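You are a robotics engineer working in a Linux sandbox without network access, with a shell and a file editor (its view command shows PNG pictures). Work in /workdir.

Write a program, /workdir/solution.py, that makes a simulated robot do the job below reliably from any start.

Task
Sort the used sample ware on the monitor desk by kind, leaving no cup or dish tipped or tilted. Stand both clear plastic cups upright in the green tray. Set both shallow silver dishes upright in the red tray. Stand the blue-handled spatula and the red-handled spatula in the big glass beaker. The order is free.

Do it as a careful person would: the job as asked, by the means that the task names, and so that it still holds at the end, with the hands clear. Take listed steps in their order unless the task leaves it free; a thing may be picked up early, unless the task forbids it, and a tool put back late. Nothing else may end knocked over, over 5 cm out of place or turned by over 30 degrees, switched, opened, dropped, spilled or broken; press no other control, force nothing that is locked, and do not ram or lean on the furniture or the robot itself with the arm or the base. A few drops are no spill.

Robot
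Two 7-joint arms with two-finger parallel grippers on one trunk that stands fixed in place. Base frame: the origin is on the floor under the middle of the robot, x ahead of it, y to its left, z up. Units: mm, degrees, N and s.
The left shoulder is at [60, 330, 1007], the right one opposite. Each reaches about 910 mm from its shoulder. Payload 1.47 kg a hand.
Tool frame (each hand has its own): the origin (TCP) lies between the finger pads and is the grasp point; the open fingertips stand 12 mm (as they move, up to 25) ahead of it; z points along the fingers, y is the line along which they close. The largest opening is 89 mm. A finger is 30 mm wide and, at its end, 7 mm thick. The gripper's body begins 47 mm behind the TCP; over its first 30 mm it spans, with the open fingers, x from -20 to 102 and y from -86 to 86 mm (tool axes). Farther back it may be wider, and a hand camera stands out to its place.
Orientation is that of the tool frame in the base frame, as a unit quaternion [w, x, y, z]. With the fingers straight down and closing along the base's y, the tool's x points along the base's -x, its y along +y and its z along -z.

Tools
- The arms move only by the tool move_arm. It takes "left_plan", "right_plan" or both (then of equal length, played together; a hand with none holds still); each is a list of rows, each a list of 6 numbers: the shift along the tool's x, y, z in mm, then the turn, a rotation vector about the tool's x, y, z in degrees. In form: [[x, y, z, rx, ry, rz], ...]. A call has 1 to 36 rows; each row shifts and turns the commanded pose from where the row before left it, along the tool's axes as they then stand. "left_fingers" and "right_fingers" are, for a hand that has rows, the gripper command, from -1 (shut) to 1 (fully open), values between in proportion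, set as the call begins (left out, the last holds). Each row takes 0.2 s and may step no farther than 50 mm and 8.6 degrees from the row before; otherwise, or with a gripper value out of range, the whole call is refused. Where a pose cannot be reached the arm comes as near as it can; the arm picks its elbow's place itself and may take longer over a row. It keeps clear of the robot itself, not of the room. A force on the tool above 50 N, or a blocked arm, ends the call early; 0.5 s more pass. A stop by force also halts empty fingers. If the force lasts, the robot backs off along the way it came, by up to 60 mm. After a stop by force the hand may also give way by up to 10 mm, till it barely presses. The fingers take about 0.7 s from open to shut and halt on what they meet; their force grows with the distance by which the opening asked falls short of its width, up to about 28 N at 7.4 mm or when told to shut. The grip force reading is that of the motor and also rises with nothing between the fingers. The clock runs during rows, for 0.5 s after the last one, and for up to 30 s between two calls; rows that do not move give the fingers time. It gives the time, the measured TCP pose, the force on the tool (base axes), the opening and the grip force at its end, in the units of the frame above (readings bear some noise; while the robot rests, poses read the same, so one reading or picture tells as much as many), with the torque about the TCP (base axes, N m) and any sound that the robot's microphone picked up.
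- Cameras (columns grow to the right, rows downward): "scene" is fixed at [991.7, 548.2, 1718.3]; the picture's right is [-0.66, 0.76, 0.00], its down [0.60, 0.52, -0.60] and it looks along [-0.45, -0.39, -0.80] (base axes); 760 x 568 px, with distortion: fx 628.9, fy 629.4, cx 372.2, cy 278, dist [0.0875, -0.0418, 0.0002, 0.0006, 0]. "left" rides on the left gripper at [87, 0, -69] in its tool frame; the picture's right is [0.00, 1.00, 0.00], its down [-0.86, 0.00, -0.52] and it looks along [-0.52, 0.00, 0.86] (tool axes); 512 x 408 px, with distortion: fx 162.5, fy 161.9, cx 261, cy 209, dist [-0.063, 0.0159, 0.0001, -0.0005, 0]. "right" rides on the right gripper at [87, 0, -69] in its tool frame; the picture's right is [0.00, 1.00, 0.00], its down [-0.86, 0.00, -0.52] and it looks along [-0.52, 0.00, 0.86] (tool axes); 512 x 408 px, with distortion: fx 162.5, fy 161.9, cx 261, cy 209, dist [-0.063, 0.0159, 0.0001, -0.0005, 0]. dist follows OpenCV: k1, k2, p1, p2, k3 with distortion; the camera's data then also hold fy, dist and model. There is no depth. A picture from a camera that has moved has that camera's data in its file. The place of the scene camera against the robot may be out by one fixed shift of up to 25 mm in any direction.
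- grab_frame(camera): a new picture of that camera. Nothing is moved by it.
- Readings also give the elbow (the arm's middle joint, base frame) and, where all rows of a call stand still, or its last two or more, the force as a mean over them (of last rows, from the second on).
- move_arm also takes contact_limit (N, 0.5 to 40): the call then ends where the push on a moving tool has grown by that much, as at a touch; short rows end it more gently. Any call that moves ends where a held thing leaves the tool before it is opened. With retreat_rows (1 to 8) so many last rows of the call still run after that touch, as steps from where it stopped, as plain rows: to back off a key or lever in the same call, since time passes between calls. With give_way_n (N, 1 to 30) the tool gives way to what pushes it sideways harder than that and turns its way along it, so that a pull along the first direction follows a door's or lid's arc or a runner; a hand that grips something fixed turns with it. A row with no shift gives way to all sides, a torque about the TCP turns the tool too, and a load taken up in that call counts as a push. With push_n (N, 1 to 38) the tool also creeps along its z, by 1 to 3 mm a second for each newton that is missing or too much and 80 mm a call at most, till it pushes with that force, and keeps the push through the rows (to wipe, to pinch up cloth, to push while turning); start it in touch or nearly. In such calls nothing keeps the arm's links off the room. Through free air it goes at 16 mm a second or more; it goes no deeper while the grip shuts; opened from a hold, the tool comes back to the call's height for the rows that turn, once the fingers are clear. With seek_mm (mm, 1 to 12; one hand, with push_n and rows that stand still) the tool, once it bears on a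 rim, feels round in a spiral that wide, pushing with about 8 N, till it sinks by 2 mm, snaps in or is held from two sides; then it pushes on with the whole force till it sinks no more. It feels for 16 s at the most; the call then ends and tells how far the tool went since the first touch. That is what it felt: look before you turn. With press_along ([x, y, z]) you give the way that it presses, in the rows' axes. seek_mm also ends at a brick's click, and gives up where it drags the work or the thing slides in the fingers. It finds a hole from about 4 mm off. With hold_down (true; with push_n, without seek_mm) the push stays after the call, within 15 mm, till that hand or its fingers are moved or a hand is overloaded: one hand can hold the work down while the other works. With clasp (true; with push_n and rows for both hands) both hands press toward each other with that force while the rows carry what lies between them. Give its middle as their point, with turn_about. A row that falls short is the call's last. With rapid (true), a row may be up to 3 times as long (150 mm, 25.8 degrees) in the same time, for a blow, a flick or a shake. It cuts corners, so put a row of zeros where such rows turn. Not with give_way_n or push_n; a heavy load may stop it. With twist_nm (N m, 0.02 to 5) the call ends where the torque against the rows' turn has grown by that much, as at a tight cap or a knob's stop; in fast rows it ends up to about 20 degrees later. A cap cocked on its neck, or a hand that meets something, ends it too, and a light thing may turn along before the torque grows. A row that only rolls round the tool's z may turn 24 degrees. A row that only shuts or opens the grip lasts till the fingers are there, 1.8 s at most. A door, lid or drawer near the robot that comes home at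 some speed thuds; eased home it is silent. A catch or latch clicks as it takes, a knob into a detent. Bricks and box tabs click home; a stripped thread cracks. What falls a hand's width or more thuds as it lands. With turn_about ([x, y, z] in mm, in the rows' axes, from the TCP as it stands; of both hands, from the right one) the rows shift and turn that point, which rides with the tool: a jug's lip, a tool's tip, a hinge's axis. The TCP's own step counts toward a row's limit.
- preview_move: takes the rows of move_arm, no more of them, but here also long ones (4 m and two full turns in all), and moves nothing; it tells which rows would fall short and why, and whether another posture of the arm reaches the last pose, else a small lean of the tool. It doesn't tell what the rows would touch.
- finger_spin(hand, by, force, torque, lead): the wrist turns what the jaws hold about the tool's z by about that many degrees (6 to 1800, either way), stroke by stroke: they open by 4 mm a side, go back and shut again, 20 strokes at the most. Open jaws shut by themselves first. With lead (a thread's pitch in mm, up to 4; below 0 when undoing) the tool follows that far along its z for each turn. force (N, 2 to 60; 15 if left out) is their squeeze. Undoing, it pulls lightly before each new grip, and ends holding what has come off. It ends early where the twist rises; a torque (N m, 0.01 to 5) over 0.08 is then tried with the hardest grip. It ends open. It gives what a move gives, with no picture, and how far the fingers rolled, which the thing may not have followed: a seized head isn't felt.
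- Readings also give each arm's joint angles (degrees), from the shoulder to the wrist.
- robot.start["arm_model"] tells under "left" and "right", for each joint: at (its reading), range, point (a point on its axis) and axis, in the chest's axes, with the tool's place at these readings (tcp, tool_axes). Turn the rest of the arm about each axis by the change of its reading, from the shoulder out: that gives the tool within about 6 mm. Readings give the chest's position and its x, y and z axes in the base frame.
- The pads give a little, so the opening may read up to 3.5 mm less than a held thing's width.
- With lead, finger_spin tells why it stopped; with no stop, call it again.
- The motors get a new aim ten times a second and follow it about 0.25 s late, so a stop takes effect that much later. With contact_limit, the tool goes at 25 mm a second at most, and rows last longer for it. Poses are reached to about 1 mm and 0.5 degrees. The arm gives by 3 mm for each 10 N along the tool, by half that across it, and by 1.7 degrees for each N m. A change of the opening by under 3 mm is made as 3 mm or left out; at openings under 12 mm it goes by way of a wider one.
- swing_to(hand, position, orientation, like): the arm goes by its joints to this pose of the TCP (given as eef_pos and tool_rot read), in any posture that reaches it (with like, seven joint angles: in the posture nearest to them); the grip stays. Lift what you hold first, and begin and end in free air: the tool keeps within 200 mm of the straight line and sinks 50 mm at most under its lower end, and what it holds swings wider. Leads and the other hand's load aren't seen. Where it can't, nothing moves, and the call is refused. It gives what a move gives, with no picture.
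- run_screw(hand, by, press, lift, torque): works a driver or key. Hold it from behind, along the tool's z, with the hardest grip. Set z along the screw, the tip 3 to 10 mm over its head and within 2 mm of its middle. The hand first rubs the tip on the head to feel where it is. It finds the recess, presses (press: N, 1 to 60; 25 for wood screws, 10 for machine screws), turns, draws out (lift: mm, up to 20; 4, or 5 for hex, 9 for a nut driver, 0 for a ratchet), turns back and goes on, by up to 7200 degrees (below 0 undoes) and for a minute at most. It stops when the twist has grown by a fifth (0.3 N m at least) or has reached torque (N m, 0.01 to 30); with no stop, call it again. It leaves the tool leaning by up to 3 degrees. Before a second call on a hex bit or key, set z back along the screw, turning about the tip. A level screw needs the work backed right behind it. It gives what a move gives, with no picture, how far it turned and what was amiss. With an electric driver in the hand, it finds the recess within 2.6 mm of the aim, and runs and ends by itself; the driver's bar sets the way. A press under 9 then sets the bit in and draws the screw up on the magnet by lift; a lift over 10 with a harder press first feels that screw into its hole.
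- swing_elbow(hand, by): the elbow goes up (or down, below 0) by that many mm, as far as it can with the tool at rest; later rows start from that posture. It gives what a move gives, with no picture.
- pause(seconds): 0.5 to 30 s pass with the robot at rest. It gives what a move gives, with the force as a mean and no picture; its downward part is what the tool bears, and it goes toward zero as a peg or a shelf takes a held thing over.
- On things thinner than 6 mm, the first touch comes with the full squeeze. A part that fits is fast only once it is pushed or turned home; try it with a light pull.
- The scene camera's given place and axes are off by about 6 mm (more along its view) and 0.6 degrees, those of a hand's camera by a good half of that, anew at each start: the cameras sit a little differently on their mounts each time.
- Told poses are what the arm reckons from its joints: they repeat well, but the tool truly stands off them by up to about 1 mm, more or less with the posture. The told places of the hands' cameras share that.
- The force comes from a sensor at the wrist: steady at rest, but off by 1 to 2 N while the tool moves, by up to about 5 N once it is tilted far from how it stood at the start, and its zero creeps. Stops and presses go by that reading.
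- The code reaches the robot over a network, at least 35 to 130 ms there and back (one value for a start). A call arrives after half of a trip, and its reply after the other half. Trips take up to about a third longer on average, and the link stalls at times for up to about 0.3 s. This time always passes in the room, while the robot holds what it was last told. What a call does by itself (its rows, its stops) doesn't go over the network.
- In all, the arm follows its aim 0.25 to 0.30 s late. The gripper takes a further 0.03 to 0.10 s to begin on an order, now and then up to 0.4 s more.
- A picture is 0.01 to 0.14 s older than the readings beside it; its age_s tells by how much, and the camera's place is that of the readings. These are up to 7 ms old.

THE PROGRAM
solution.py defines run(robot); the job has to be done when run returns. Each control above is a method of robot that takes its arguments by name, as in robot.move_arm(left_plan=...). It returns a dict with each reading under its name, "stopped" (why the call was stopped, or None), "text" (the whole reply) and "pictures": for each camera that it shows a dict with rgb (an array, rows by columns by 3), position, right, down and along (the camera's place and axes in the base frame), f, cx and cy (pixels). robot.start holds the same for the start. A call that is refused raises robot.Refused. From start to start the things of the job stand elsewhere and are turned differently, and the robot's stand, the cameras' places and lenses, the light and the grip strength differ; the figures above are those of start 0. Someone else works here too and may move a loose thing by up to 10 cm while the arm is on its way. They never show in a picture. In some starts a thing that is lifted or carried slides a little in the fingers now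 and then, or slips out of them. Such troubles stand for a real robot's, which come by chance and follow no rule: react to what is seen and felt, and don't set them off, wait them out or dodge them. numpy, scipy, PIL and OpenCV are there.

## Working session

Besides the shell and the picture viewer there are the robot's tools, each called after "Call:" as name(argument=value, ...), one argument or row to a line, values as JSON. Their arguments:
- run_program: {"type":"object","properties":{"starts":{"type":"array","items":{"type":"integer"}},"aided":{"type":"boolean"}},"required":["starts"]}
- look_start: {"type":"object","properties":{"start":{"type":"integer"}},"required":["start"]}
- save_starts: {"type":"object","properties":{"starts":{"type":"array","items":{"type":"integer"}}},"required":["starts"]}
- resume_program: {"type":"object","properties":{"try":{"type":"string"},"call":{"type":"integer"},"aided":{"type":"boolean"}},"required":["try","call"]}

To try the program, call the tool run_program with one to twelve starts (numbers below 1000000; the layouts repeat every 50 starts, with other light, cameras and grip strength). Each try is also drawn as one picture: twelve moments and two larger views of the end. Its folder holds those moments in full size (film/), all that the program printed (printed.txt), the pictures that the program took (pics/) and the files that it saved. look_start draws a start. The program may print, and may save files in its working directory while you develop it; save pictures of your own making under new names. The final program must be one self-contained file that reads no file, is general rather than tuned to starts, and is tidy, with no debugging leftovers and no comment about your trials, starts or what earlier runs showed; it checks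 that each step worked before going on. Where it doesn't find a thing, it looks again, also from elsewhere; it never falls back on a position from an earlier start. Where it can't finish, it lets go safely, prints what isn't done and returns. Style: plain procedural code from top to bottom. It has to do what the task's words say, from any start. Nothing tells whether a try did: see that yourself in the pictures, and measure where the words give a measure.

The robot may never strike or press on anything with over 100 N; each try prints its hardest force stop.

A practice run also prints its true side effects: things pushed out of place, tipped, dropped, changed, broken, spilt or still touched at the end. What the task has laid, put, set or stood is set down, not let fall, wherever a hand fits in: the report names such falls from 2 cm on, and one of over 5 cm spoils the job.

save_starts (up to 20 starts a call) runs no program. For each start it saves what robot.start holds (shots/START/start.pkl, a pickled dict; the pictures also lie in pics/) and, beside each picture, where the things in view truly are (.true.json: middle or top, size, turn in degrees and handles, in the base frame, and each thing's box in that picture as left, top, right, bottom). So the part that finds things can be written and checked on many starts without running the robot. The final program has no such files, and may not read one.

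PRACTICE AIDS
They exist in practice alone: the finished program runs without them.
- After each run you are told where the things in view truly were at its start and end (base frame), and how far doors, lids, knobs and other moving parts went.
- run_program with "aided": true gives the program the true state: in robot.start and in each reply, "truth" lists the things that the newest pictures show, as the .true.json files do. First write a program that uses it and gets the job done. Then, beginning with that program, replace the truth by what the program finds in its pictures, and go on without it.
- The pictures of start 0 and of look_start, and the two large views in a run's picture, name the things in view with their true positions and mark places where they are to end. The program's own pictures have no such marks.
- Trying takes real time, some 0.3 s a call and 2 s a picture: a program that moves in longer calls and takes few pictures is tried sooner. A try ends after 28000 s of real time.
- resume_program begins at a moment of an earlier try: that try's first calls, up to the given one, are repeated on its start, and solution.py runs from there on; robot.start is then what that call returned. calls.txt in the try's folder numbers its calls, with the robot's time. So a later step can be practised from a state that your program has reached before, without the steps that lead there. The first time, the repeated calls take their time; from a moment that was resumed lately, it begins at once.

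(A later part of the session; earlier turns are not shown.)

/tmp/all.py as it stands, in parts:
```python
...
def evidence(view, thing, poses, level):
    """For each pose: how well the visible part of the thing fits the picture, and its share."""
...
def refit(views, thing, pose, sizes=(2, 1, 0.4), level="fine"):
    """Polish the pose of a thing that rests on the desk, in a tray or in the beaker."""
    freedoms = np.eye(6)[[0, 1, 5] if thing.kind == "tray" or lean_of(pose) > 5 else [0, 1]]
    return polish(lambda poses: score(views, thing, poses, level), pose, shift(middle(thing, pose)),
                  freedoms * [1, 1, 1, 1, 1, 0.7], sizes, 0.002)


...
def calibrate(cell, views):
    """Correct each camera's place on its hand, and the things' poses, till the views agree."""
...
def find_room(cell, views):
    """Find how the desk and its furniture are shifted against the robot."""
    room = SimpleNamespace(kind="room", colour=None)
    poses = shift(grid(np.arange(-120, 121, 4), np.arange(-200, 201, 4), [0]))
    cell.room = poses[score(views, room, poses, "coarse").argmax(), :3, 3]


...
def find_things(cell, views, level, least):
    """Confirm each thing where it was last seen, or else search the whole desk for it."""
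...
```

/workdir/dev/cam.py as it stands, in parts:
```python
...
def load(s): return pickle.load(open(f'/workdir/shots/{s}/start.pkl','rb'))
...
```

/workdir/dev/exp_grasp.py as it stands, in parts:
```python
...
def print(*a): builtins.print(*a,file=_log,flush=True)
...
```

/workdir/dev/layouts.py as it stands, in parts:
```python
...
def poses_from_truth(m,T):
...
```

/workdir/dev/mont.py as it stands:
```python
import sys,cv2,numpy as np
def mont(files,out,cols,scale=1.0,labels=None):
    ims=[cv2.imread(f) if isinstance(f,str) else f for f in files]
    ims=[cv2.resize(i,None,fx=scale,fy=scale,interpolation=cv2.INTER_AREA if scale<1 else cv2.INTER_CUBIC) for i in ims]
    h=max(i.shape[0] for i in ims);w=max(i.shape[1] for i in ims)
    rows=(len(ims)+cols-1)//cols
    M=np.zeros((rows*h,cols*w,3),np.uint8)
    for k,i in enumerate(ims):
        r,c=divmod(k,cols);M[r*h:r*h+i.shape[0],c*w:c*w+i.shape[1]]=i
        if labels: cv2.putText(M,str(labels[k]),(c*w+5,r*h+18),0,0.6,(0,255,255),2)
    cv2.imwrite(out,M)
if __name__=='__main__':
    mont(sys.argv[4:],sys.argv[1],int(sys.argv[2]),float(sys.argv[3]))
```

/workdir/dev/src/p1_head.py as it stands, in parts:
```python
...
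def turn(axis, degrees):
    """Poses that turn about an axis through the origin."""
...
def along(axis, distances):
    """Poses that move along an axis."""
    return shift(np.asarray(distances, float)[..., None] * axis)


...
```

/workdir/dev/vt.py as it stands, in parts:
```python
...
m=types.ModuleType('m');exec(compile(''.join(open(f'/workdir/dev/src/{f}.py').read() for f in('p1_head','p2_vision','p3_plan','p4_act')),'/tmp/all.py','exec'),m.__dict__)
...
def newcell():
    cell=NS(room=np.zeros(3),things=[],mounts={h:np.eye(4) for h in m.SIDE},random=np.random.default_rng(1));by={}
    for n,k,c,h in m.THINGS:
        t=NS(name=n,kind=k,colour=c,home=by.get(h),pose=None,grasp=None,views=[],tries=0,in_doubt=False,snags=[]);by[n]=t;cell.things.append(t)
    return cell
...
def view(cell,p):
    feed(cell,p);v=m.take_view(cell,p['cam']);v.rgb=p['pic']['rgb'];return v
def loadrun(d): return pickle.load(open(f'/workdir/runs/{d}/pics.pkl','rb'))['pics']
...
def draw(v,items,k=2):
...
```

Call:
run_program(
  starts=[105,109,110,111,112,113,114,115],
  aided=true,
)

```text
start 105: the program ran to its end; ended at 391 s after 193 calls; force stops 0; side effects: none; picture: runs/018_start105/film.png
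truly, at the start (base frame, mm): tall sample cup middle [636.0, 43.0, 828.0], turned 23.0 degrees; passed tray top [581.0, 458.0, 788.0], turned -139.0 degrees; sample cup middle [674.0, 176.0, 821.0], turned 1.0 degrees; weighing dish middle [525.0, 211.0, 793.0], turned 90.0 degrees; rejected tray top [585.0, -369.0, 788.0], turned -179.0 degrees; weighing dish middle [710.0, -130.0, 793.0], turned -90.0 degrees; lab spatula middle [528.0, 5.0, 791.0], turned 52.0 degrees; mixing beaker middle [777.0, 381.0, 831.0], turned -98.0 degrees; lab spatula middle [524.0, -129.0, 791.0], turned 39.0 degrees
truly, at the end (base frame, mm): tall sample cup middle [616.0, 476.0, 831.0], turned 39.0 degrees; passed tray top [581.0, 458.0, 788.0], turned -139.0 degrees; sample cup middle [548.0, 438.0, 824.0], turned 46.0 degrees; weighing dish middle [633.0, -381.0, 795.0], turned -30.0 degrees; rejected tray top [585.0, -369.0, 788.0], turned -179.0 degrees; weighing dish middle [543.0, -387.0, 795.0], turned 30.0 degrees; lab spatula middle [787.0, 376.0, 856.0], turned 175.0 degrees; mixing beaker middle [778.0, 381.0, 831.0], turned -98.0 degrees; lab spatula middle [771.0, 370.0, 853.0], turned 63.0 degrees; melt flow tester start button middle [569.0, -692.0, 847.0], slid to -0.0 (shut 0.0, open 4.0); melt flow tester heat button middle [569.0, -726.0, 847.0], slid to -0.0 (shut 0.0, open 4.0); passed tray middle [581.0, 458.0, 796.0], turned -139.0 degrees; melt flow tester purge button middle [569.0, -760.0, 847.0], slid to -0.0 (shut 0.0, open 4.0)
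truly, parts that move: die plug knob slides from 0 (shut) to 35 (open) mm: 0 at the start, 0 to 0 on the way, 0 at the end; melt flow tester start button slides from 0 (shut) to 4 (open) mm: -0 at the start, -0 to -0 on the way, -0 at the end; melt flow tester heat button slides from 0 (shut) to 4 (open) mm: -0 at the start, -0 to -0 on the way, -0 at the end; melt flow tester purge button slides from 0 (shut) to 4 (open) mm: -0 at the start, -0 to -0 on the way, -0 at the end; computer power button slides from 0 (shut) to 4 (open) mm: -0 at the start, -0 to -0 on the way, -0 at the end; melt flow tester cut button slides from 0 (shut) to 4 (open) mm: -0 at the start, -0 to -0 on the way, -0 at the end; melt flow tester power switch turns from 0 (shut) to 24 (open) degrees: -0 at the start, -0 to -0 on the way, -0 at the end; near chair seat turns from 0 (shut) to 360 (open) degrees: -0 at the start, -0 to -0 on the way, -0 at the end
All the ware is sorted.

start 109: the program ran to its end; ended at 461 s after 229 calls; force stops 0; side effects: none; picture: runs/018_start109/film.png
truly, at the start (base frame, mm): tall sample cup middle [601.0, -72.0, 828.0], turned -61.0 degrees; passed tray top [620.0, 384.0, 788.0], turned -16.0 degrees; sample cup middle [679.0, 24.0, 821.0], turned -30.0 degrees; weighing dish middle [520.0, 100.0, 793.0], turned -90.0 degrees; rejected tray top [499.0, -361.0, 788.0], turned 85.0 degrees; weighing dish middle [710.0, -180.0, 793.0], turned -90.0 degrees; lab spatula middle [541.0, -212.0, 791.0], turned -4.0 degrees; mixing beaker middle [480.0, 199.0, 831.0], turned -94.0 degrees; lab spatula middle [486.0, -93.0, 791.0], turned -102.0 degrees; rejected tray middle [499.0, -361.0, 796.0], turned 85.0 degrees
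truly, at the end (base frame, mm): tall sample cup middle [585.0, 404.0, 831.0], turned -75.0 degrees; passed tray top [620.0, 384.0, 788.0], turned -16.0 degrees; sample cup middle [655.0, 369.0, 824.0], turned -30.0 degrees; weighing dish middle [491.0, -317.0, 795.0], turned -91.0 degrees; rejected tray top [499.0, -361.0, 788.0], turned 85.0 degrees; weighing dish middle [479.0, -410.0, 795.0], turned 151.0 degrees; lab spatula middle [498.0, 201.0, 864.0], turned 46.0 degrees; mixing beaker middle [480.0, 199.0, 831.0], turned -94.0 degrees; lab spatula middle [483.0, 209.0, 855.0], turned -106.0 degrees; rejected tray middle [499.0, -361.0, 796.0], turned 85.0 degrees; melt flow tester start button middle [569.0, -742.0, 847.0], slid to -0.0 (shut 0.0, open 4.0)
truly, parts that move: melt flow tester start button slides from 0 (shut) to 4 (open) mm: -0 at the start, -0 to -0 on the way, -0 at the end; melt flow tester heat button slides from 0 (shut) to 4 (open) mm: -0 at the start, -0 to -0 on the way, -0 at the end; melt flow tester purge button slides from 0 (shut) to 4 (open) mm: -0 at the start, -0 to -0 on the way, -0 at the end; melt flow tester cut button slides from 0 (shut) to 4 (open) mm: -0 at the start, -0 to -0 on the way, -0 at the end; near chair seat turns from 0 (shut) to 360 (open) degrees: -0 at the start, -0 to -0 on the way, -0 at the end; computer power button slides from 0 (shut) to 4 (open) mm: -0 at the start, -0 to -0 on the way, -0 at the end; melt flow tester power switch turns from 0 (shut) to 24 (open) degrees: -0 at the start, -0 to -0 on the way, -0 at the end
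Not done: blue spatula

start 110: the program ran to its end; ended at 428 s after 224 calls; force stops 0; side effects: none; picture: runs/018_start110/film.png
truly, at the start (base frame, mm): tall sample cup middle [678.0, -134.0, 828.0], turned 11.0 degrees; passed tray top [636.0, 397.0, 788.0], turned -107.0 degrees; sample cup middle [625.0, 65.0, 821.0], turned -150.0 degrees; weighing dish middle [520.0, 50.0, 793.0], turned -90.0 degrees; rejected tray top [627.0, -384.0, 788.0], turned 165.0 degrees; weighing dish middle [710.0, -230.0, 793.0], turned -90.0 degrees; lab spatula middle [532.0, -36.0, 791.0], turned 11.0 degrees; mixing beaker middle [690.0, 205.0, 831.0], turned -150.0 degrees; lab spatula middle [558.0, -126.0, 791.0], turned -147.0 degrees
truly, at the end (base frame, mm): tall sample cup middle [657.0, 434.0, 831.0], turned 11.0 degrees; passed tray top [636.0, 397.0, 788.0], turned -107.0 degrees; sample cup middle [622.0, 365.0, 824.0], turned -60.0 degrees; weighing dish middle [586.0, -359.0, 795.0], turned -143.0 degrees; rejected tray top [627.0, -384.0, 788.0], turned 165.0 degrees; weighing dish middle [668.0, -410.0, 795.0], turned -74.0 degrees; lab spatula middle [617.0, 214.0, 854.0], turned -93.0 degrees; mixing beaker middle [617.0, 203.0, 831.0], turned -149.0 degrees; lab spatula middle [605.0, 214.0, 864.0], turned -103.0 degrees
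truly, parts that move: die plug knob slides from 0 (shut) to 35 (open) mm: 0 at the start, 0 to 0 on the way, 0 at the end; computer power button slides from 0 (shut) to 4 (open) mm: -0 at the start, -0 to -0 on the way, -0 at the end; melt flow tester start button slides from 0 (shut) to 4 (open) mm: -0 at the start, -0 to -0 on the way, -0 at the end; melt flow tester heat button slides from 0 (shut) to 4 (open) mm: -0 at the start, -0 to -0 on the way, -0 at the end; near chair seat turns from 0 (shut) to 360 (open) degrees: -0 at the start, -0 to -0 on the way, -0 at the end
All the ware is sorted.

start 111: the program ran to its end; ended at 1112 s after 571 calls; force stops 0; side effects: none; picture: runs/018_start111/film.png
truly, at the start (base frame, mm): tall sample cup middle [659.0, -45.0, 828.0], turned 117.0 degrees; passed tray top [534.0, 343.0, 788.0], turned -25.0 degrees; sample cup middle [628.0, 175.0, 821.0], turned -165.0 degrees; weighing dish middle [520.0, 150.0, 793.0], turned -90.0 degrees; rejected tray top [673.0, -331.0, 788.0], turned 111.0 degrees; weighing dish middle [710.0, -130.0, 793.0], turned -90.0 degrees; lab spatula middle [559.0, 46.0, 791.0], turned 25.0 degrees; mixing beaker middle [730.0, 343.0, 831.0], turned -103.0 degrees; lab spatula middle [530.0, -50.0, 791.0], turned 0.0 degrees; passed tray middle [534.0, 343.0, 796.0], turned -25.0 degrees
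truly, at the end (base frame, mm): tall sample cup middle [503.0, 371.0, 831.0], turned 102.0 degrees; passed tray top [534.0, 343.0, 788.0], turned -25.0 degrees; sample cup middle [568.0, 328.0, 824.0], turned -178.0 degrees; weighing dish middle [527.0, 154.0, 793.0], turned -129.0 degrees; rejected tray top [673.0, -331.0, 788.0], turned 111.0 degrees; weighing dish middle [680.0, -327.0, 795.0], turned -107.0 degrees; lab spatula middle [741.0, 340.0, 856.0], turned 136.0 degrees; mixing beaker middle [730.0, 343.0, 831.0], turned -103.0 degrees; lab spatula middle [731.0, 330.0, 856.0], turned 122.0 degrees; die plug knob middle [713.0, -644.0, 1052.0], slid to 0.0 (shut 0.0, open 35.0); melt flow tester start button middle [569.0, -692.0, 847.0], slid to -0.0 (shut 0.0, open 4.0); melt flow tester heat button middle [569.0, -726.0, 847.0], slid to -0.0 (shut 0.0, open 4.0); passed tray middle [534.0, 343.0, 796.0], turned -25.0 degrees
truly, parts that move: die plug knob slides from 0 (shut) to 35 (open) mm: 0 at the start, 0 to 0 on the way, 0 at the end; melt flow tester start button slides from 0 (shut) to 4 (open) mm: -0 at the start, -0 to -0 on the way, -0 at the end; melt flow tester heat button slides from 0 (shut) to 4 (open) mm: -0 at the start, -0 to -0 on the way, -0 at the end; melt flow tester purge button slides from 0 (shut) to 4 (open) mm: -0 at the start, -0 to -0 on the way, -0 at the end; computer power button slides from 0 (shut) to 4 (open) mm: -0 at the start, -0 to -0 on the way, -0 at the end; melt flow tester cut button slides from 0 (shut) to 4 (open) mm: -0 at the start, -0 to -0 on the way, -0 at the end; melt flow tester power switch turns from 0 (shut) to 24 (open) degrees: -0 at the start, -0 to -0 on the way, -0 at the end; near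 chair seat turns from 0 (shut) to 360 (open) degrees: -0 at the start, -0 to -0 on the way, -0 at the end
Not done: first dish

start 112: the program ran to its end; ended at 384 s after 196 calls; force stops 0; side effects: none; picture: runs/018_start112/film.png
truly, at the start (base frame, mm): tall sample cup middle [541.0, -51.0, 828.0], turned 173.0 degrees; passed tray top [587.0, 445.0, 788.0], turned -2.0 degrees; sample cup middle [672.0, 129.0, 821.0], turned 33.0 degrees; weighing dish middle [520.0, 100.0, 793.0], turned -90.0 degrees; rejected tray top [585.0, -425.0, 788.0], turned 88.0 degrees; weighing dish middle [710.0, -180.0, 793.0], turned -90.0 degrees; lab spatula middle [519.0, -207.0, 791.0], turned 125.0 degrees; mixing beaker middle [707.0, 225.0, 831.0], turned 106.0 degrees; lab spatula middle [637.0, -11.0, 791.0], turned -82.0 degrees
truly, at the end (base frame, mm): tall sample cup middle [543.0, 461.0, 831.0], turned 143.0 degrees; passed tray top [587.0, 445.0, 788.0], turned -2.0 degrees; sample cup middle [621.0, 439.0, 824.0], turned -11.0 degrees; weighing dish middle [572.0, -469.0, 795.0], turned -150.0 degrees; rejected tray top [585.0, -425.0, 788.0], turned 88.0 degrees; weighing dish middle [581.0, -379.0, 795.0], turned -14.0 degrees; lab spatula middle [719.0, 228.0, 856.0], turned -180.0 degrees; mixing beaker middle [707.0, 225.0, 831.0], turned 106.0 degrees; lab spatula middle [710.0, 235.0, 855.0], turned -126.0 degrees; melt flow tester start button middle [569.0, -742.0, 847.0], slid to -0.0 (shut 0.0, open 4.0); passed tray middle [587.0, 445.0, 796.0], turned -2.0 degrees; rejected tray middle [585.0, -425.0, 796.0], turned 88.0 degrees
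truly, parts that move: melt flow tester start button slides from 0 (shut) to 4 (open) mm: -0 at the start, -0 to -0 on the way, -0 at the end; computer power button slides from 0 (shut) to 4 (open) mm: -0 at the start, -0 to -0 on the way, -0 at the end; melt flow tester heat button slides from 0 (shut) to 4 (open) mm: -0 at the start, -0 to -0 on the way, -0 at the end; melt flow tester purge button slides from 0 (shut) to 4 (open) mm: -0 at the start, -0 to -0 on the way, -0 at the end; near chair seat turns from 0 (shut) to 360 (open) degrees: -0 at the start, -0 to -0 on the way, -0 at the end; far chair seat turns from 0 (shut) to 360 (open) degrees: -0 at the start, -0 to -0 on the way, -0 at the end
All the ware is sorted.

start 113: the program ran to its end; ended at 391 s after 201 calls; force stops 0; side effects: none; picture: runs/018_start113/film.png
truly, at the start (base frame, mm): tall sample cup middle [670.0, 26.0, 828.0], turned -32.0 degrees; passed tray top [552.0, 411.0, 788.0], turned -155.0 degrees; sample cup middle [628.0, 184.0, 821.0], turned -122.0 degrees; weighing dish middle [499.0, 195.0, 793.0], turned 92.0 degrees; rejected tray top [564.0, -310.0, 788.0], turned -149.0 degrees; weighing dish middle [710.0, -130.0, 793.0], turned -90.0 degrees; lab spatula middle [554.0, -115.0, 791.0], turned -18.0 degrees; mixing beaker middle [761.0, 407.0, 831.0], turned 63.0 degrees; lab spatula middle [584.0, 13.0, 791.0], turned -99.0 degrees; passed tray middle [552.0, 411.0, 796.0], turned -155.0 degrees
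truly, at the end (base frame, mm): tall sample cup middle [592.0, 419.0, 831.0], turned -31.0 degrees; passed tray top [552.0, 411.0, 788.0], turned -155.0 degrees; sample cup middle [516.0, 399.0, 824.0], turned -93.0 degrees; weighing dish middle [518.0, -321.0, 795.0], turned 168.0 degrees; rejected tray top [564.0, -310.0, 788.0], turned -149.0 degrees; weighing dish middle [612.0, -299.0, 795.0], turned -119.0 degrees; lab spatula middle [771.0, 412.0, 855.0], turned -135.0 degrees; mixing beaker middle [761.0, 407.0, 831.0], turned 63.0 degrees; lab spatula middle [759.0, 422.0, 857.0], turned -117.0 degrees; melt flow tester start button middle [569.0, -692.0, 847.0], slid to -0.0 (shut 0.0, open 4.0); passed tray middle [552.0, 411.0, 796.0], turned -155.0 degrees; melt flow tester heat button middle [569.0, -726.0, 847.0], slid to -0.0 (shut 0.0, open 4.0)
truly, parts that move: die plug knob slides from 0 (shut) to 35 (open) mm: 0 at the start, 0 to 0 on the way, 0 at the end; melt flow tester start button slides from 0 (shut) to 4 (open) mm: -0 at the start, -0 to -0 on the way, -0 at the end; melt flow tester heat button slides from 0 (shut) to 4 (open) mm: -0 at the start, -0 to -0 on the way, -0 at the end; melt flow tester purge button slides from 0 (shut) to 4 (open) mm: -0 at the start, -0 to -0 on the way, -0 at the end; computer power button slides from 0 (shut) to 4 (open) mm: -0 at the start, -0 to -0 on the way, -0 at the end; melt flow tester cut button slides from 0 (shut) to 4 (open) mm: -0 at the start, -0 to -0 on the way, -0 at the end; melt flow tester power switch turns from 0 (shut) to 24 (open) degrees: -0 at the start, -0 to -0 on the way, -0 at the end; near chair seat turns from 0 (shut) to 360 (open) degrees: -0 at the start, -0 to -0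 on the way, -0 at the end
All the ware is sorted.

start 114: the program ran to its end; ended at 425 s after 221 calls; force stops 0; side effects: none; picture: runs/018_start114/film.png
truly, at the start (base frame, mm): tall sample cup middle [673.0, -40.0, 828.0], turned -90.0 degrees; passed tray top [582.0, 421.0, 788.0], turned 128.0 degrees; sample cup middle [587.0, -5.0, 821.0], turned 83.0 degrees; weighing dish middle [534.0, 141.0, 793.0], turned 3.0 degrees; rejected tray top [607.0, -424.0, 788.0], turned 151.0 degrees; weighing dish middle [710.0, -180.0, 793.0], turned -90.0 degrees; lab spatula middle [533.0, -109.0, 791.0], turned 165.0 degrees; mixing beaker middle [744.0, 173.0, 831.0], turned 111.0 degrees; lab spatula middle [514.0, -193.0, 791.0], turned -32.0 degrees
truly, at the end (base frame, mm): tall sample cup middle [566.0, 458.0, 831.0], turned -91.0 degrees; passed tray top [582.0, 421.0, 788.0], turned 128.0 degrees; sample cup middle [600.0, 388.0, 824.0], turned 68.0 degrees; weighing dish middle [561.0, -405.0, 795.0], turned -52.0 degrees; rejected tray top [607.0, -424.0, 788.0], turned 151.0 degrees; weighing dish middle [639.0, -457.0, 795.0], turned -85.0 degrees; lab spatula middle [731.0, 172.0, 853.0], turned 19.0 degrees; mixing beaker middle [744.0, 173.0, 831.0], turned 111.0 degrees; lab spatula middle [753.0, 179.0, 855.0], turned -125.0 degrees; melt flow tester start button middle [569.0, -742.0, 847.0], slid to -0.0 (shut 0.0, open 4.0); passed tray middle [582.0, 421.0, 796.0], turned 128.0 degrees
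truly, parts that move: die plug knob slides from 0 (shut) to 35 (open) mm: 0 at the start, 0 to 0 on the way, 0 at the end; melt flow tester start button slides from 0 (shut) to 4 (open) mm: -0 at the start, -0 to -0 on the way, -0 at the end; computer power button slides from 0 (shut) to 4 (open) mm: -0 at the start, -0 to -0 on the way, -0 at the end; melt flow tester heat button slides from 0 (shut) to 4 (open) mm: -0 at the start, -0 to -0 on the way, -0 at the end; melt flow tester purge button slides from 0 (shut) to 4 (open) mm: -0 at the start, -0 to -0 on the way, -0 at the end; melt flow tester cut button slides from 0 (shut) to 4 (open) mm: -0 at the start, -0 to -0 on the way, -0 at the end; near chair seat turns from 0 (shut) to 360 (open) degrees: -0 at the start, -0 to -0 on the way, -0 at the end; left desk outlet switch turns from 0 (shut) to 24 (open) degrees: 24 at the start, 24 to 24 on the way, 24 at the end
All the ware is sorted.

start 115: the program ran to its end; ended at 381 s after 188 calls; force stops 0; side effects: none; picture: runs/018_start115/film.png
truly, at the start (base frame, mm): tall sample cup middle [668.0, 31.0, 828.0], turned -121.0 degrees; passed tray top [699.0, 379.0, 788.0], turned 179.0 degrees; sample cup middle [619.0, 187.0, 821.0], turned 161.0 degrees; weighing dish middle [520.0, 150.0, 793.0], turned -90.0 degrees; rejected tray top [537.0, -343.0, 788.0], turned 142.0 degrees; weighing dish middle [710.0, -130.0, 793.0], turned -90.0 degrees; lab spatula middle [545.0, 48.0, 791.0], turned -29.0 degrees; mixing beaker middle [512.0, 256.0, 831.0], turned -180.0 degrees; lab spatula middle [500.0, -91.0, 791.0], turned 80.0 degrees; rejected tray middle [537.0, -343.0, 796.0], turned 142.0 degrees
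truly, at the end (base frame, mm): tall sample cup middle [738.0, 370.0, 831.0], turned -77.0 degrees; passed tray top [699.0, 379.0, 788.0], turned 179.0 degrees; sample cup middle [663.0, 378.0, 824.0], turned 162.0 degrees; weighing dish middle [511.0, -303.0, 795.0], turned -89.0 degrees; rejected tray top [537.0, -343.0, 788.0], turned 142.0 degrees; weighing dish middle [565.0, -383.0, 795.0], turned -166.0 degrees; lab spatula middle [511.0, 267.0, 855.0], turned -73.0 degrees; mixing beaker middle [512.0, 256.0, 831.0], turned -180.0 degrees; lab spatula middle [497.0, 260.0, 858.0], turned -69.0 degrees; melt flow tester start button middle [569.0, -692.0, 847.0], slid to -0.0 (shut 0.0, open 4.0); melt flow tester heat button middle [569.0, -726.0, 847.0], slid to -0.0 (shut 0.0, open 4.0); rejected tray middle [537.0, -343.0, 796.0], turned 142.0 degrees; melt flow tester purge button middle [569.0, -760.0, 847.0], slid to -0.0 (shut 0.0, open 4.0)
truly, parts that move: die plug knob slides from 0 (shut) to 35 (open) mm: 0 at the start, 0 to 0 on the way, 0 at the end; melt flow tester start button slides from 0 (shut) to 4 (open) mm: -0 at the start, -0 to -0 on the way, -0 at the end; melt flow tester heat button slides from 0 (shut) to 4 (open) mm: -0 at the start, -0 to -0 on the way, -0 at the end; melt flow tester purge button slides from 0 (shut) to 4 (open) mm: -0 at the start, -0 to -0 on the way, -0 at the end; computer power button slides from 0 (shut) to 4 (open) mm: -0 at the start, -0 to -0 on the way, -0 at the end; melt flow tester cut button slides from 0 (shut) to 4 (open) mm: -0 at the start, -0 to -0 on the way, -0 at the end; melt flow tester power switch turns from 0 (shut) to 24 (open) degrees: -0 at the start, -0 to -0 on the way, -0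 at the end; near chair seat turns from 0 (shut) to 360 (open) degrees: -0 at the start, -0 to -0 on the way, -0 at the end
All the ware is sorted.
```

```bash
cd /workdir; echo == 111; grep -v "swin\|^ *#[0-9]* pic [0-9]* [a-z]* *$" runs/018_start111/log.txt | sed -n '/> take second dish/,$p' | cut -c1-250 | head -70
```

```text
== 111
> take second dish
 #73 t164 move r [650, -71, 918]  gap 21.6  
 #74 t164 move r [651, -70, 918]  gap 21.6  
    ~ second dish   (711,-131,792 l0) r0.59 e2
 #76 t166 move r [666, -86, 857]  gap 21.6  
    ~ second dish   (711,-130,792 l0) r0.55 e1
 #78 t168 move r [666, -86, 854]  gap 21.6  
 #79 t171 move r [677, -96, 814]  gap 21.6  
    ~ second dish   (711,-130,792 l0) r0.45 e1
 #81 t173 move r [677, -96, 814]  gap 6.8  dish(710,-128,793 y-89 t1)
< take second dish True (2s)
> put second dish
 #82 t174 move r [677, -97, 862]  gap 6.8  dish(710,-129,842 y-89 t1)
 > carry right second dish True
  #84 t178 move r [626, -226, 862]  gap 6.8  dish(654,-262,841 y-97 t1)
  #86 t180 move r [679, -328, 862]  gap 0.0 STOP 6 (right hand): the held thing left the tool; the commanded pose is no F[0.2, -0.3, 0.3] dish(680,-327,795 y-107 t0)
 < carry right second dish True None (1s)
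 #87 t182 move r [680, -327, 861]  gap 14.8  
 #88 t184 move r [661, -295, 965]  gap 14.8  
< put second dish home=False doubt=True (2s)
> survey 
< survey  green tray:(538,343,785 l0) r0.88 e4 red tray:(673,-332,785 l0) r0.97 e2 beaker:(732,342,831 l0) r0.68 e2 tall cup:(505,372,830 l0) r0.60 e3 short cup:(570,328,824 l0) r0.57 e2 first dish:(520,151,792 l0) r0.68 e1 second dish:(681,-327,796 
< plan_pick first dish True None (0s)
< plan_pick first dish False left cost 2.5 z [-29.6 -17.1 -94. ] x [ 50.  -86.6   0. ] (8s)
< plan_pick red spatula True left cost 14.0 z [   0.    0. -100.] x [100.   -0.6   0. ] (4s)
< plan_pick blue spatula True left cost 9.9 z [ 23.5  10.9 -96.6] x [87.6 40.7 25.9] (6s)
> take first dish
 #125 t269 move l [595, 193, 918]  gap 21.6  
 #126 t270 move l [595, 194, 919]  gap 21.6  
    ~ first dish   (521,151,792 l0) r0.70 e2
 #128 t272 move l [577, 182, 856]  gap 21.6  
    ~ first dish   (522,150,792 l0) r0.70 e2
 #130 t273 move l [576, 182, 855]  gap 21.6  
 #131 t276 move l [564, 174, 814]  gap 21.6  
    ~ first dish   (522,150,792 l0) r0.50 e2
 #133 t278 move l [564, 174, 815]  gap 5.5  dish(524,150,793 y-90 t0)
< take first dish True (2s)
> put first dish
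 #134 t279 move l [564, 174, 862]  gap 5.5  dish(523,150,841 y-90 t1)
 > carry left first dish False
  #136 t284 move l [563, 173, 864] [19, 28, -9, 95, 18, 73, -57] gap 5.5  
 < carry left first dish False [521. 150. 785.] (1s)
 > set_down left first dish
  #138 t285 move l [564, 174, 863]  gap 5.5  
  #139 t289 move l [562, 174, 815] [20, 33, -10, 97, 20, 67, -59] gap 5.5 STOP 14 (left hand): the force on the tool changed by as much as was asked; F[0.5, -0.1, 1.0] dish(522,150,793 y-90 t0)
 < set_down left first dish True (0s)
 #140 t290 move l [562, 174, 815]  gap 14.8  
 #141 t292 move l [595, 193, 918]  gap 14.8  
    ~ first dish  MOVED 4 (525,150,792 l0) r0.76 e3
< put first dish home=False doubt=False (2s)
< plan_pick first dish True None (0s)
< plan_pick first dish False left cost 2.7 z [-33.   -8.9 -94. ] x [ 25.9 -96.6   0. ] (9s)
< plan_pick red spatula True left cost 14.1 z [   0.    0. -100.] x [100.   -0.6   0. ] (5s)
< plan_pick blue spatula True left cost 9.9 z [ 23.3  11.3 -96.6] x [86.9 42.2 25.9] (6s)
> take first dish
 #144 t316 move l [608, 172, 917]  gap 22.1  
 #145 t317 move l [608, 173, 919]  gap 22.1  
    ~ first dish   (525,150,792 l0) r0.72 e3
 #147 t319 move l [586, 166, 857]  gap 22.1  
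    ~ first dish   (525,150,792 l0) r0.72 e3
 #149 t320 move l [586, 166, 854]  gap 22.1  
 #150 t323 move l [571, 162, 814]  gap 22.1  
    ~ first dish   (525,150,792 l0) r0.61 e3
 #152 t325 move l [571, 162, 814]  gap 7.2  dish(526,151,793 y-90 t0)
< take first dish True (1s)
> put first dish
 #153 t326 move l [570, 162, 862]  gap 7.2  dish(525,152,840 y-90 t0)
 > carry left first dish False
  #155 t331 move l [567, 163, 862] [21, 32, -8, 88, 14, 78, -68] gap 7.2  dish(522,152,840 y-90 t0)
 < carry left first dish False [521. 150. 785.] (1s)
```

```bash
cd /workdir; echo == 110; grep -n "beaker(\|beaker .*\(MOVED\|DOUBT\)\|^[<>] \(take\|put\|survey\)\| carry" runs/018_start110/log.txt | cut -c1-190 | tail -32; echo == 109; grep -v "swin\|^ *#[0-9]* pic [0-9]* [a-z]* *$" runs/018_start109/log.txt | tail -22 | cut -c1-480
```

```text
== 110
98:< put short cup home=True doubt=False (2s)
101:> take second dish
118:< take second dish True (2s)
119:> put second dish
122: > carry right second dish True
127: < carry right second dish True [ 667.7 -410.1  788. ] (1s)
136:< put second dish home=True doubt=False (2s)
140:> take first dish
154:< take first dish True (1s)
155:> put first dish
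158: > carry right first dish True
164: < carry right first dish True None (3s)
166: > carry right first dish True
169: < carry right first dish True [ 585.4 -358.8  788. ] (1s)
178:< put first dish home=True doubt=False (5s)
181:> take blue spatula
195:< take blue spatula True (1s)
196:> put blue spatula
199: > carry right blue spatula True
204: < carry right blue spatula True [617.4 204.3 791. ] (2s)
212:    ~ beaker DOUBT  (617,204,831 l0) r0.07 e1
215:< put blue spatula home=True doubt=False (4s)
216:> survey 
246:< survey  green tray:(637,397,785 l0) r0.91 e1 red tray:(626,-385,785 l0) r0.86 e1 beaker:(617,203,831 l0) r0.61 e1 tall cup:(658,433,830 l0) r0.54 e1 short cup:(624,364,824 l0) r0.53 e2
248:> take red spatula
265:< take red spatula True (1s)
266:> put red spatula
269: > carry left red spatula True
274: < carry left red spatula True [601.4 207.3 791. ] (2s)
284:< put red spatula home=True doubt=False (4s)
285:> survey 
317:< survey  green tray:(637,397,785 l0) r0.89 e1 red tray:(627,-385,785 l0) r0.86 e1 beaker:(617,203,831 l0) r0.55 e1 tall cup:(658,433,830 l0) r0.53 e1 short cup:(624,364,824 l0) r0.54 e2
== 109
 #156 t322 move r [625, -217, 854]  gap 36.0  
 #157 t324 move r [610, -216, 816]  gap 36.0  
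    ~ blue spatula   (596,-215,791 l90) r0.33 e1
 #159 t326 move r [610, -216, 816]  gap 14.0  
< take blue spatula True (2s)
> put blue spatula
 #160 t328 move r [610, -216, 864]  gap 14.0  spat(639,-219,839 y-4 t0)
 > carry right blue spatula True
  #162 t334 move r [577, 93, 953] [33, 20, 6, 107, 19, 20, -32] gap 14.0  spat(600,123,963 y54 t55)
  #164 t338 move r [495, 180, 1032]  gap 14.0  spat(498,208,1059 y86 t85)
 < carry right blue spatula True [495.5 194.6 791. ] (2s)
 > set_down right blue spatula
  #166 t339 move r [494, 182, 1031]  gap 14.0  spat(497,210,1059 y85 t85)
  #167 t346 move r [495, 180, 916] [9, 32, 38, 107, 92, 26, -131] gap 14.0  spat(498,208,943 y87 t85)
 < set_down right blue spatula True (0s)
 #168 t347 move r [495, 180, 916]  gap 30.0  spat(498,202,864 y85 t89)
 #169 t349 move r [486, 81, 962]  gap 30.0  
    ~ blue spatula DOUBT  (496,205,908 l5) r-0.15 e4
< put blue spatula home=True doubt=True (3s)
> survey 
< survey  green tray:(621,384,785 l0) r0.96 e1 red tray:(500,-362,785 l0) r0.84 e2 beaker:(479,199,831 l0) r0.47 e1 tall cup:(584,405,830 l0) r0.56 e1 short cup:(655,369,824 l0) r0.57 e1 first dish:(491,-316,796 l0) r0.64 e1 second dish:(478,-411,796 l0) r0.65 e1 red spatula:(488,232,890 l34) r0.47 e2 blue spatula:None room [  0. -56.   0.] (20s)
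cpu 142
```

```bash
cd /workdir; grep -n "beaker(\|beaker .*\(MOVED\|DOUBT\)" runs/018_start110/log.txt | cut -c1-220 | head; sed -n '156,168p' runs/018_start110/log.txt | cut -c1-200; echo == 109;  grep -n "blue spatula" runs/018_start109/log.txt | cut -c1-160 | grep -v plan_pick | head -20; sed -n '/> take blue spatula/,/> put blue/p' runs/018_start109/log.txt | cut -c1-170
```

```text
66: #49 t117 swin l [606, 70, 953] [27, 19, -1, 97, -2, 54, 12] gap 59.5  beaker(617,203,831 y-149 t0)
70:    ~ beaker  MOVED 73 (617,205,831 l0) r0.54 e2
212:    ~ beaker DOUBT  (617,204,831 l0) r0.07 e1
 #104 t213 move r [554, 15, 862]  gap 6.5  dish(521,48,841 y-91 t1)
 #105 pic 32 right 
 > carry right first dish True
  #106 t219 move r [663, -305, 860] [4, 36, -11, 85, 28, 67, -28] gap 4.3  dish(654,-257,835 y-133 t5)
  #107 pic 33 right 
  #108 t222 move r [588, -408, 861]  gap 4.0  dish(587,-359,836 y-142 t5)
  #109 pic 34 right 
     ~ SLID first dish 9 lean 7
 < carry right first dish True None (3s)
 #110 pic 35 right 
 > carry right first dish True
  #111 t228 move r [584, -407, 862] [-3, 19, -14, 112, 34, 54, -39] gap 4.0  dish(586,-359,837 y-143 t2)
  #112 pic 36 right 
== 109
24:< survey  green tray:(620,384,785 l0) r0.96 e0 red tray:(500,-362,785 l0) r0.92 e2 beaker:(480,199,831 l0) r0.57 e1 tall cup:(601,-73,828 l0) r0.80 e1 short 
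206:> take blue spatula
213:    ~ blue spatula   (499,-210,791 l90) r0.71 e1
216:    ~ blue spatula   (498,-210,791 l90) r0.72 e1
220:    ~ blue spatula  MOVED 177 (597,-215,791 l90) r0.54 e1
222:< take blue spatula False (2s)
224:> take blue spatula
230:    ~ blue spatula   (597,-215,791 l90) r0.55 e1
233:    ~ blue spatula   (597,-215,791 l90) r0.55 e1
237:    ~ blue spatula   (596,-215,791 l90) r0.33 e1
239:< take blue spatula True (2s)
240:> put blue spatula
243: > carry right blue spatula True
248: < carry right blue spatula True [495.5 194.6 791. ] (2s)
249: > set_down right blue spatula
252: < set_down right blue spatula True (0s)
256:    ~ blue spatula DOUBT  (496,205,908 l5) r-0.15 e4
257:< put blue spatula home=True doubt=True (3s)
316:< survey  green tray:(621,384,785 l0) r0.96 e1 red tray:(500,-362,785 l0) r0.84 e2 beaker:(479,199,831 l0) r0.47 e1 tall cup:(584,405,830 l0) r0.56 e1 short
> take blue spatula
 #137 t293 swin l [457, 343, 1114] [41, -11, -26, 105, -25, 96, -32] gap 30.0  
 #138 t294 swin l [339, 519, 1150] [21, -34, -36, 110, -19, 98, -13] gap 30.0  
 #139 t296 swin r [494, -208, 922] [25, 0, -9, 125, 0, 55, 19] gap 14.8  
 #140 t298 move r [494, -210, 922]  gap 36.0  
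 #141 t299 move r [494, -209, 922]  gap 36.0  
 #142 pic 43 right 
    ~ blue spatula   (499,-210,791 l90) r0.71 e1
 #143 t301 move r [494, -209, 857]  gap 36.0  
 #144 pic 44 right 
    ~ blue spatula   (498,-210,791 l90) r0.72 e1
 #145 t302 move r [493, -210, 854]  gap 36.0  
 #146 t305 move r [494, -209, 812]  gap 36.0  spat(639,-218,791 y-5 t0)
 #147 pic 45 right 
    ~ blue spatula  MOVED 177 (597,-215,791 l90) r0.54 e1
 #148 t307 move r [494, -209, 922]  gap 36.0  
< take blue spatula False (2s)
< plan_pick blue spatula True right cost 30.3 z [-34.1   2.5 -94. ] x [ 93.7  -6.8 -34.2] (6s)
> take blue spatula
 #149 t315 swin r [598, -221, 939] [18, 25, -10, 87, 7, 78, 15] gap 36.0  
 #150 t317 swin r [648, -218, 919] [16, 50, -15, 50, 15, 101, 8] gap 36.0  
 #151 t318 move r [648, -218, 919]  gap 36.0  
 #152 t319 move r [648, -218, 919]  gap 36.0  
 #153 pic 46 right 
    ~ blue spatula   (597,-215,791 l90) r0.55 e1
 #154 t320 move r [625, -217, 858]  gap 36.0  
 #155 pic 47 right 
    ~ blue spatula   (597,-215,791 l90) r0.55 e1
 #156 t322 move r [625, -217, 854]  gap 36.0  
 #157 t324 move r [610, -216, 816]  gap 36.0  
 #158 pic 48 right 
    ~ blue spatula   (596,-215,791 l90) r0.33 e1
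 #159 t326 move r [610, -216, 816]  gap 14.0  
< take blue spatula True (2s)
> put blue spatula
```

```bash
cd /workdir; export OMP_NUM_THREADS=1 OPENBLAS_NUM_THREADS=1; cat > /tmp/f1.py <<'E'
import sys; sys.path.insert(0,'/workdir/dev')
from vt import *
from numpy.linalg import norm,inv
d='018_start109';P=loadrun(d);cell=newcell();f=f'/tmp/cal_{d}.pkl'
if not os.path.exists(f):
    V=[view(cell,p) for p in P[:8]]
    m.find_room(cell,V);m.find_things(cell,V,'coarse',.36);m.calibrate(cell,V);m.find_things(cell,V,'fine',.36)
    pickle.dump((cell.mounts,cell.room,[t.pose for t in cell.things]),open(f,'wb'))
cell.mounts,cell.room,poses=pickle.load(open(f,'rb'))
t=cell.things[-1];ims=[]
flip=m.along(m.Z,235)@m.turn(m.X,180)
for i in (44,45,46,47,48):
    v=view(cell,P[i]);T=poses_from_truth(m,P[i]['truth'])[0]['spatula']
    q=min(T,key=lambda q:abs(q[1,3]+215))
    a,ra=m.refit([v],t,q);b,rb=m.refit([v],t,q@flip)
    print(i,'true %.2f flipped %.2f'%(ra,rb),[np.round(x,2)*100 for x in m.evidence(v,t,np.array([a,b]),'fine')])
    ims.append(draw(v,[(t,a,(0,255,0)),(t,b,(0,0,255))])[100:700,300:740])
cv2.imwrite('/tmp/a.png',np.hstack(ims[1:4]))
E
python /tmp/f1.py
```

```text
44 true 0.74 flipped 0.59 [array([83., 67.]), array([100., 100.])]
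45 true 0.49 flipped 0.53 [array([87., 62.]), array([39., 83.])]
46 true 0.75 flipped 0.56 [array([84., 63.]), array([100., 100.])]
47 true 0.68 flipped 0.55 [array([76., 62.]), array([100., 100.])]
48 true 0.49 flipped 0.38 [array([56., 45.]), array([92., 81.])]
```

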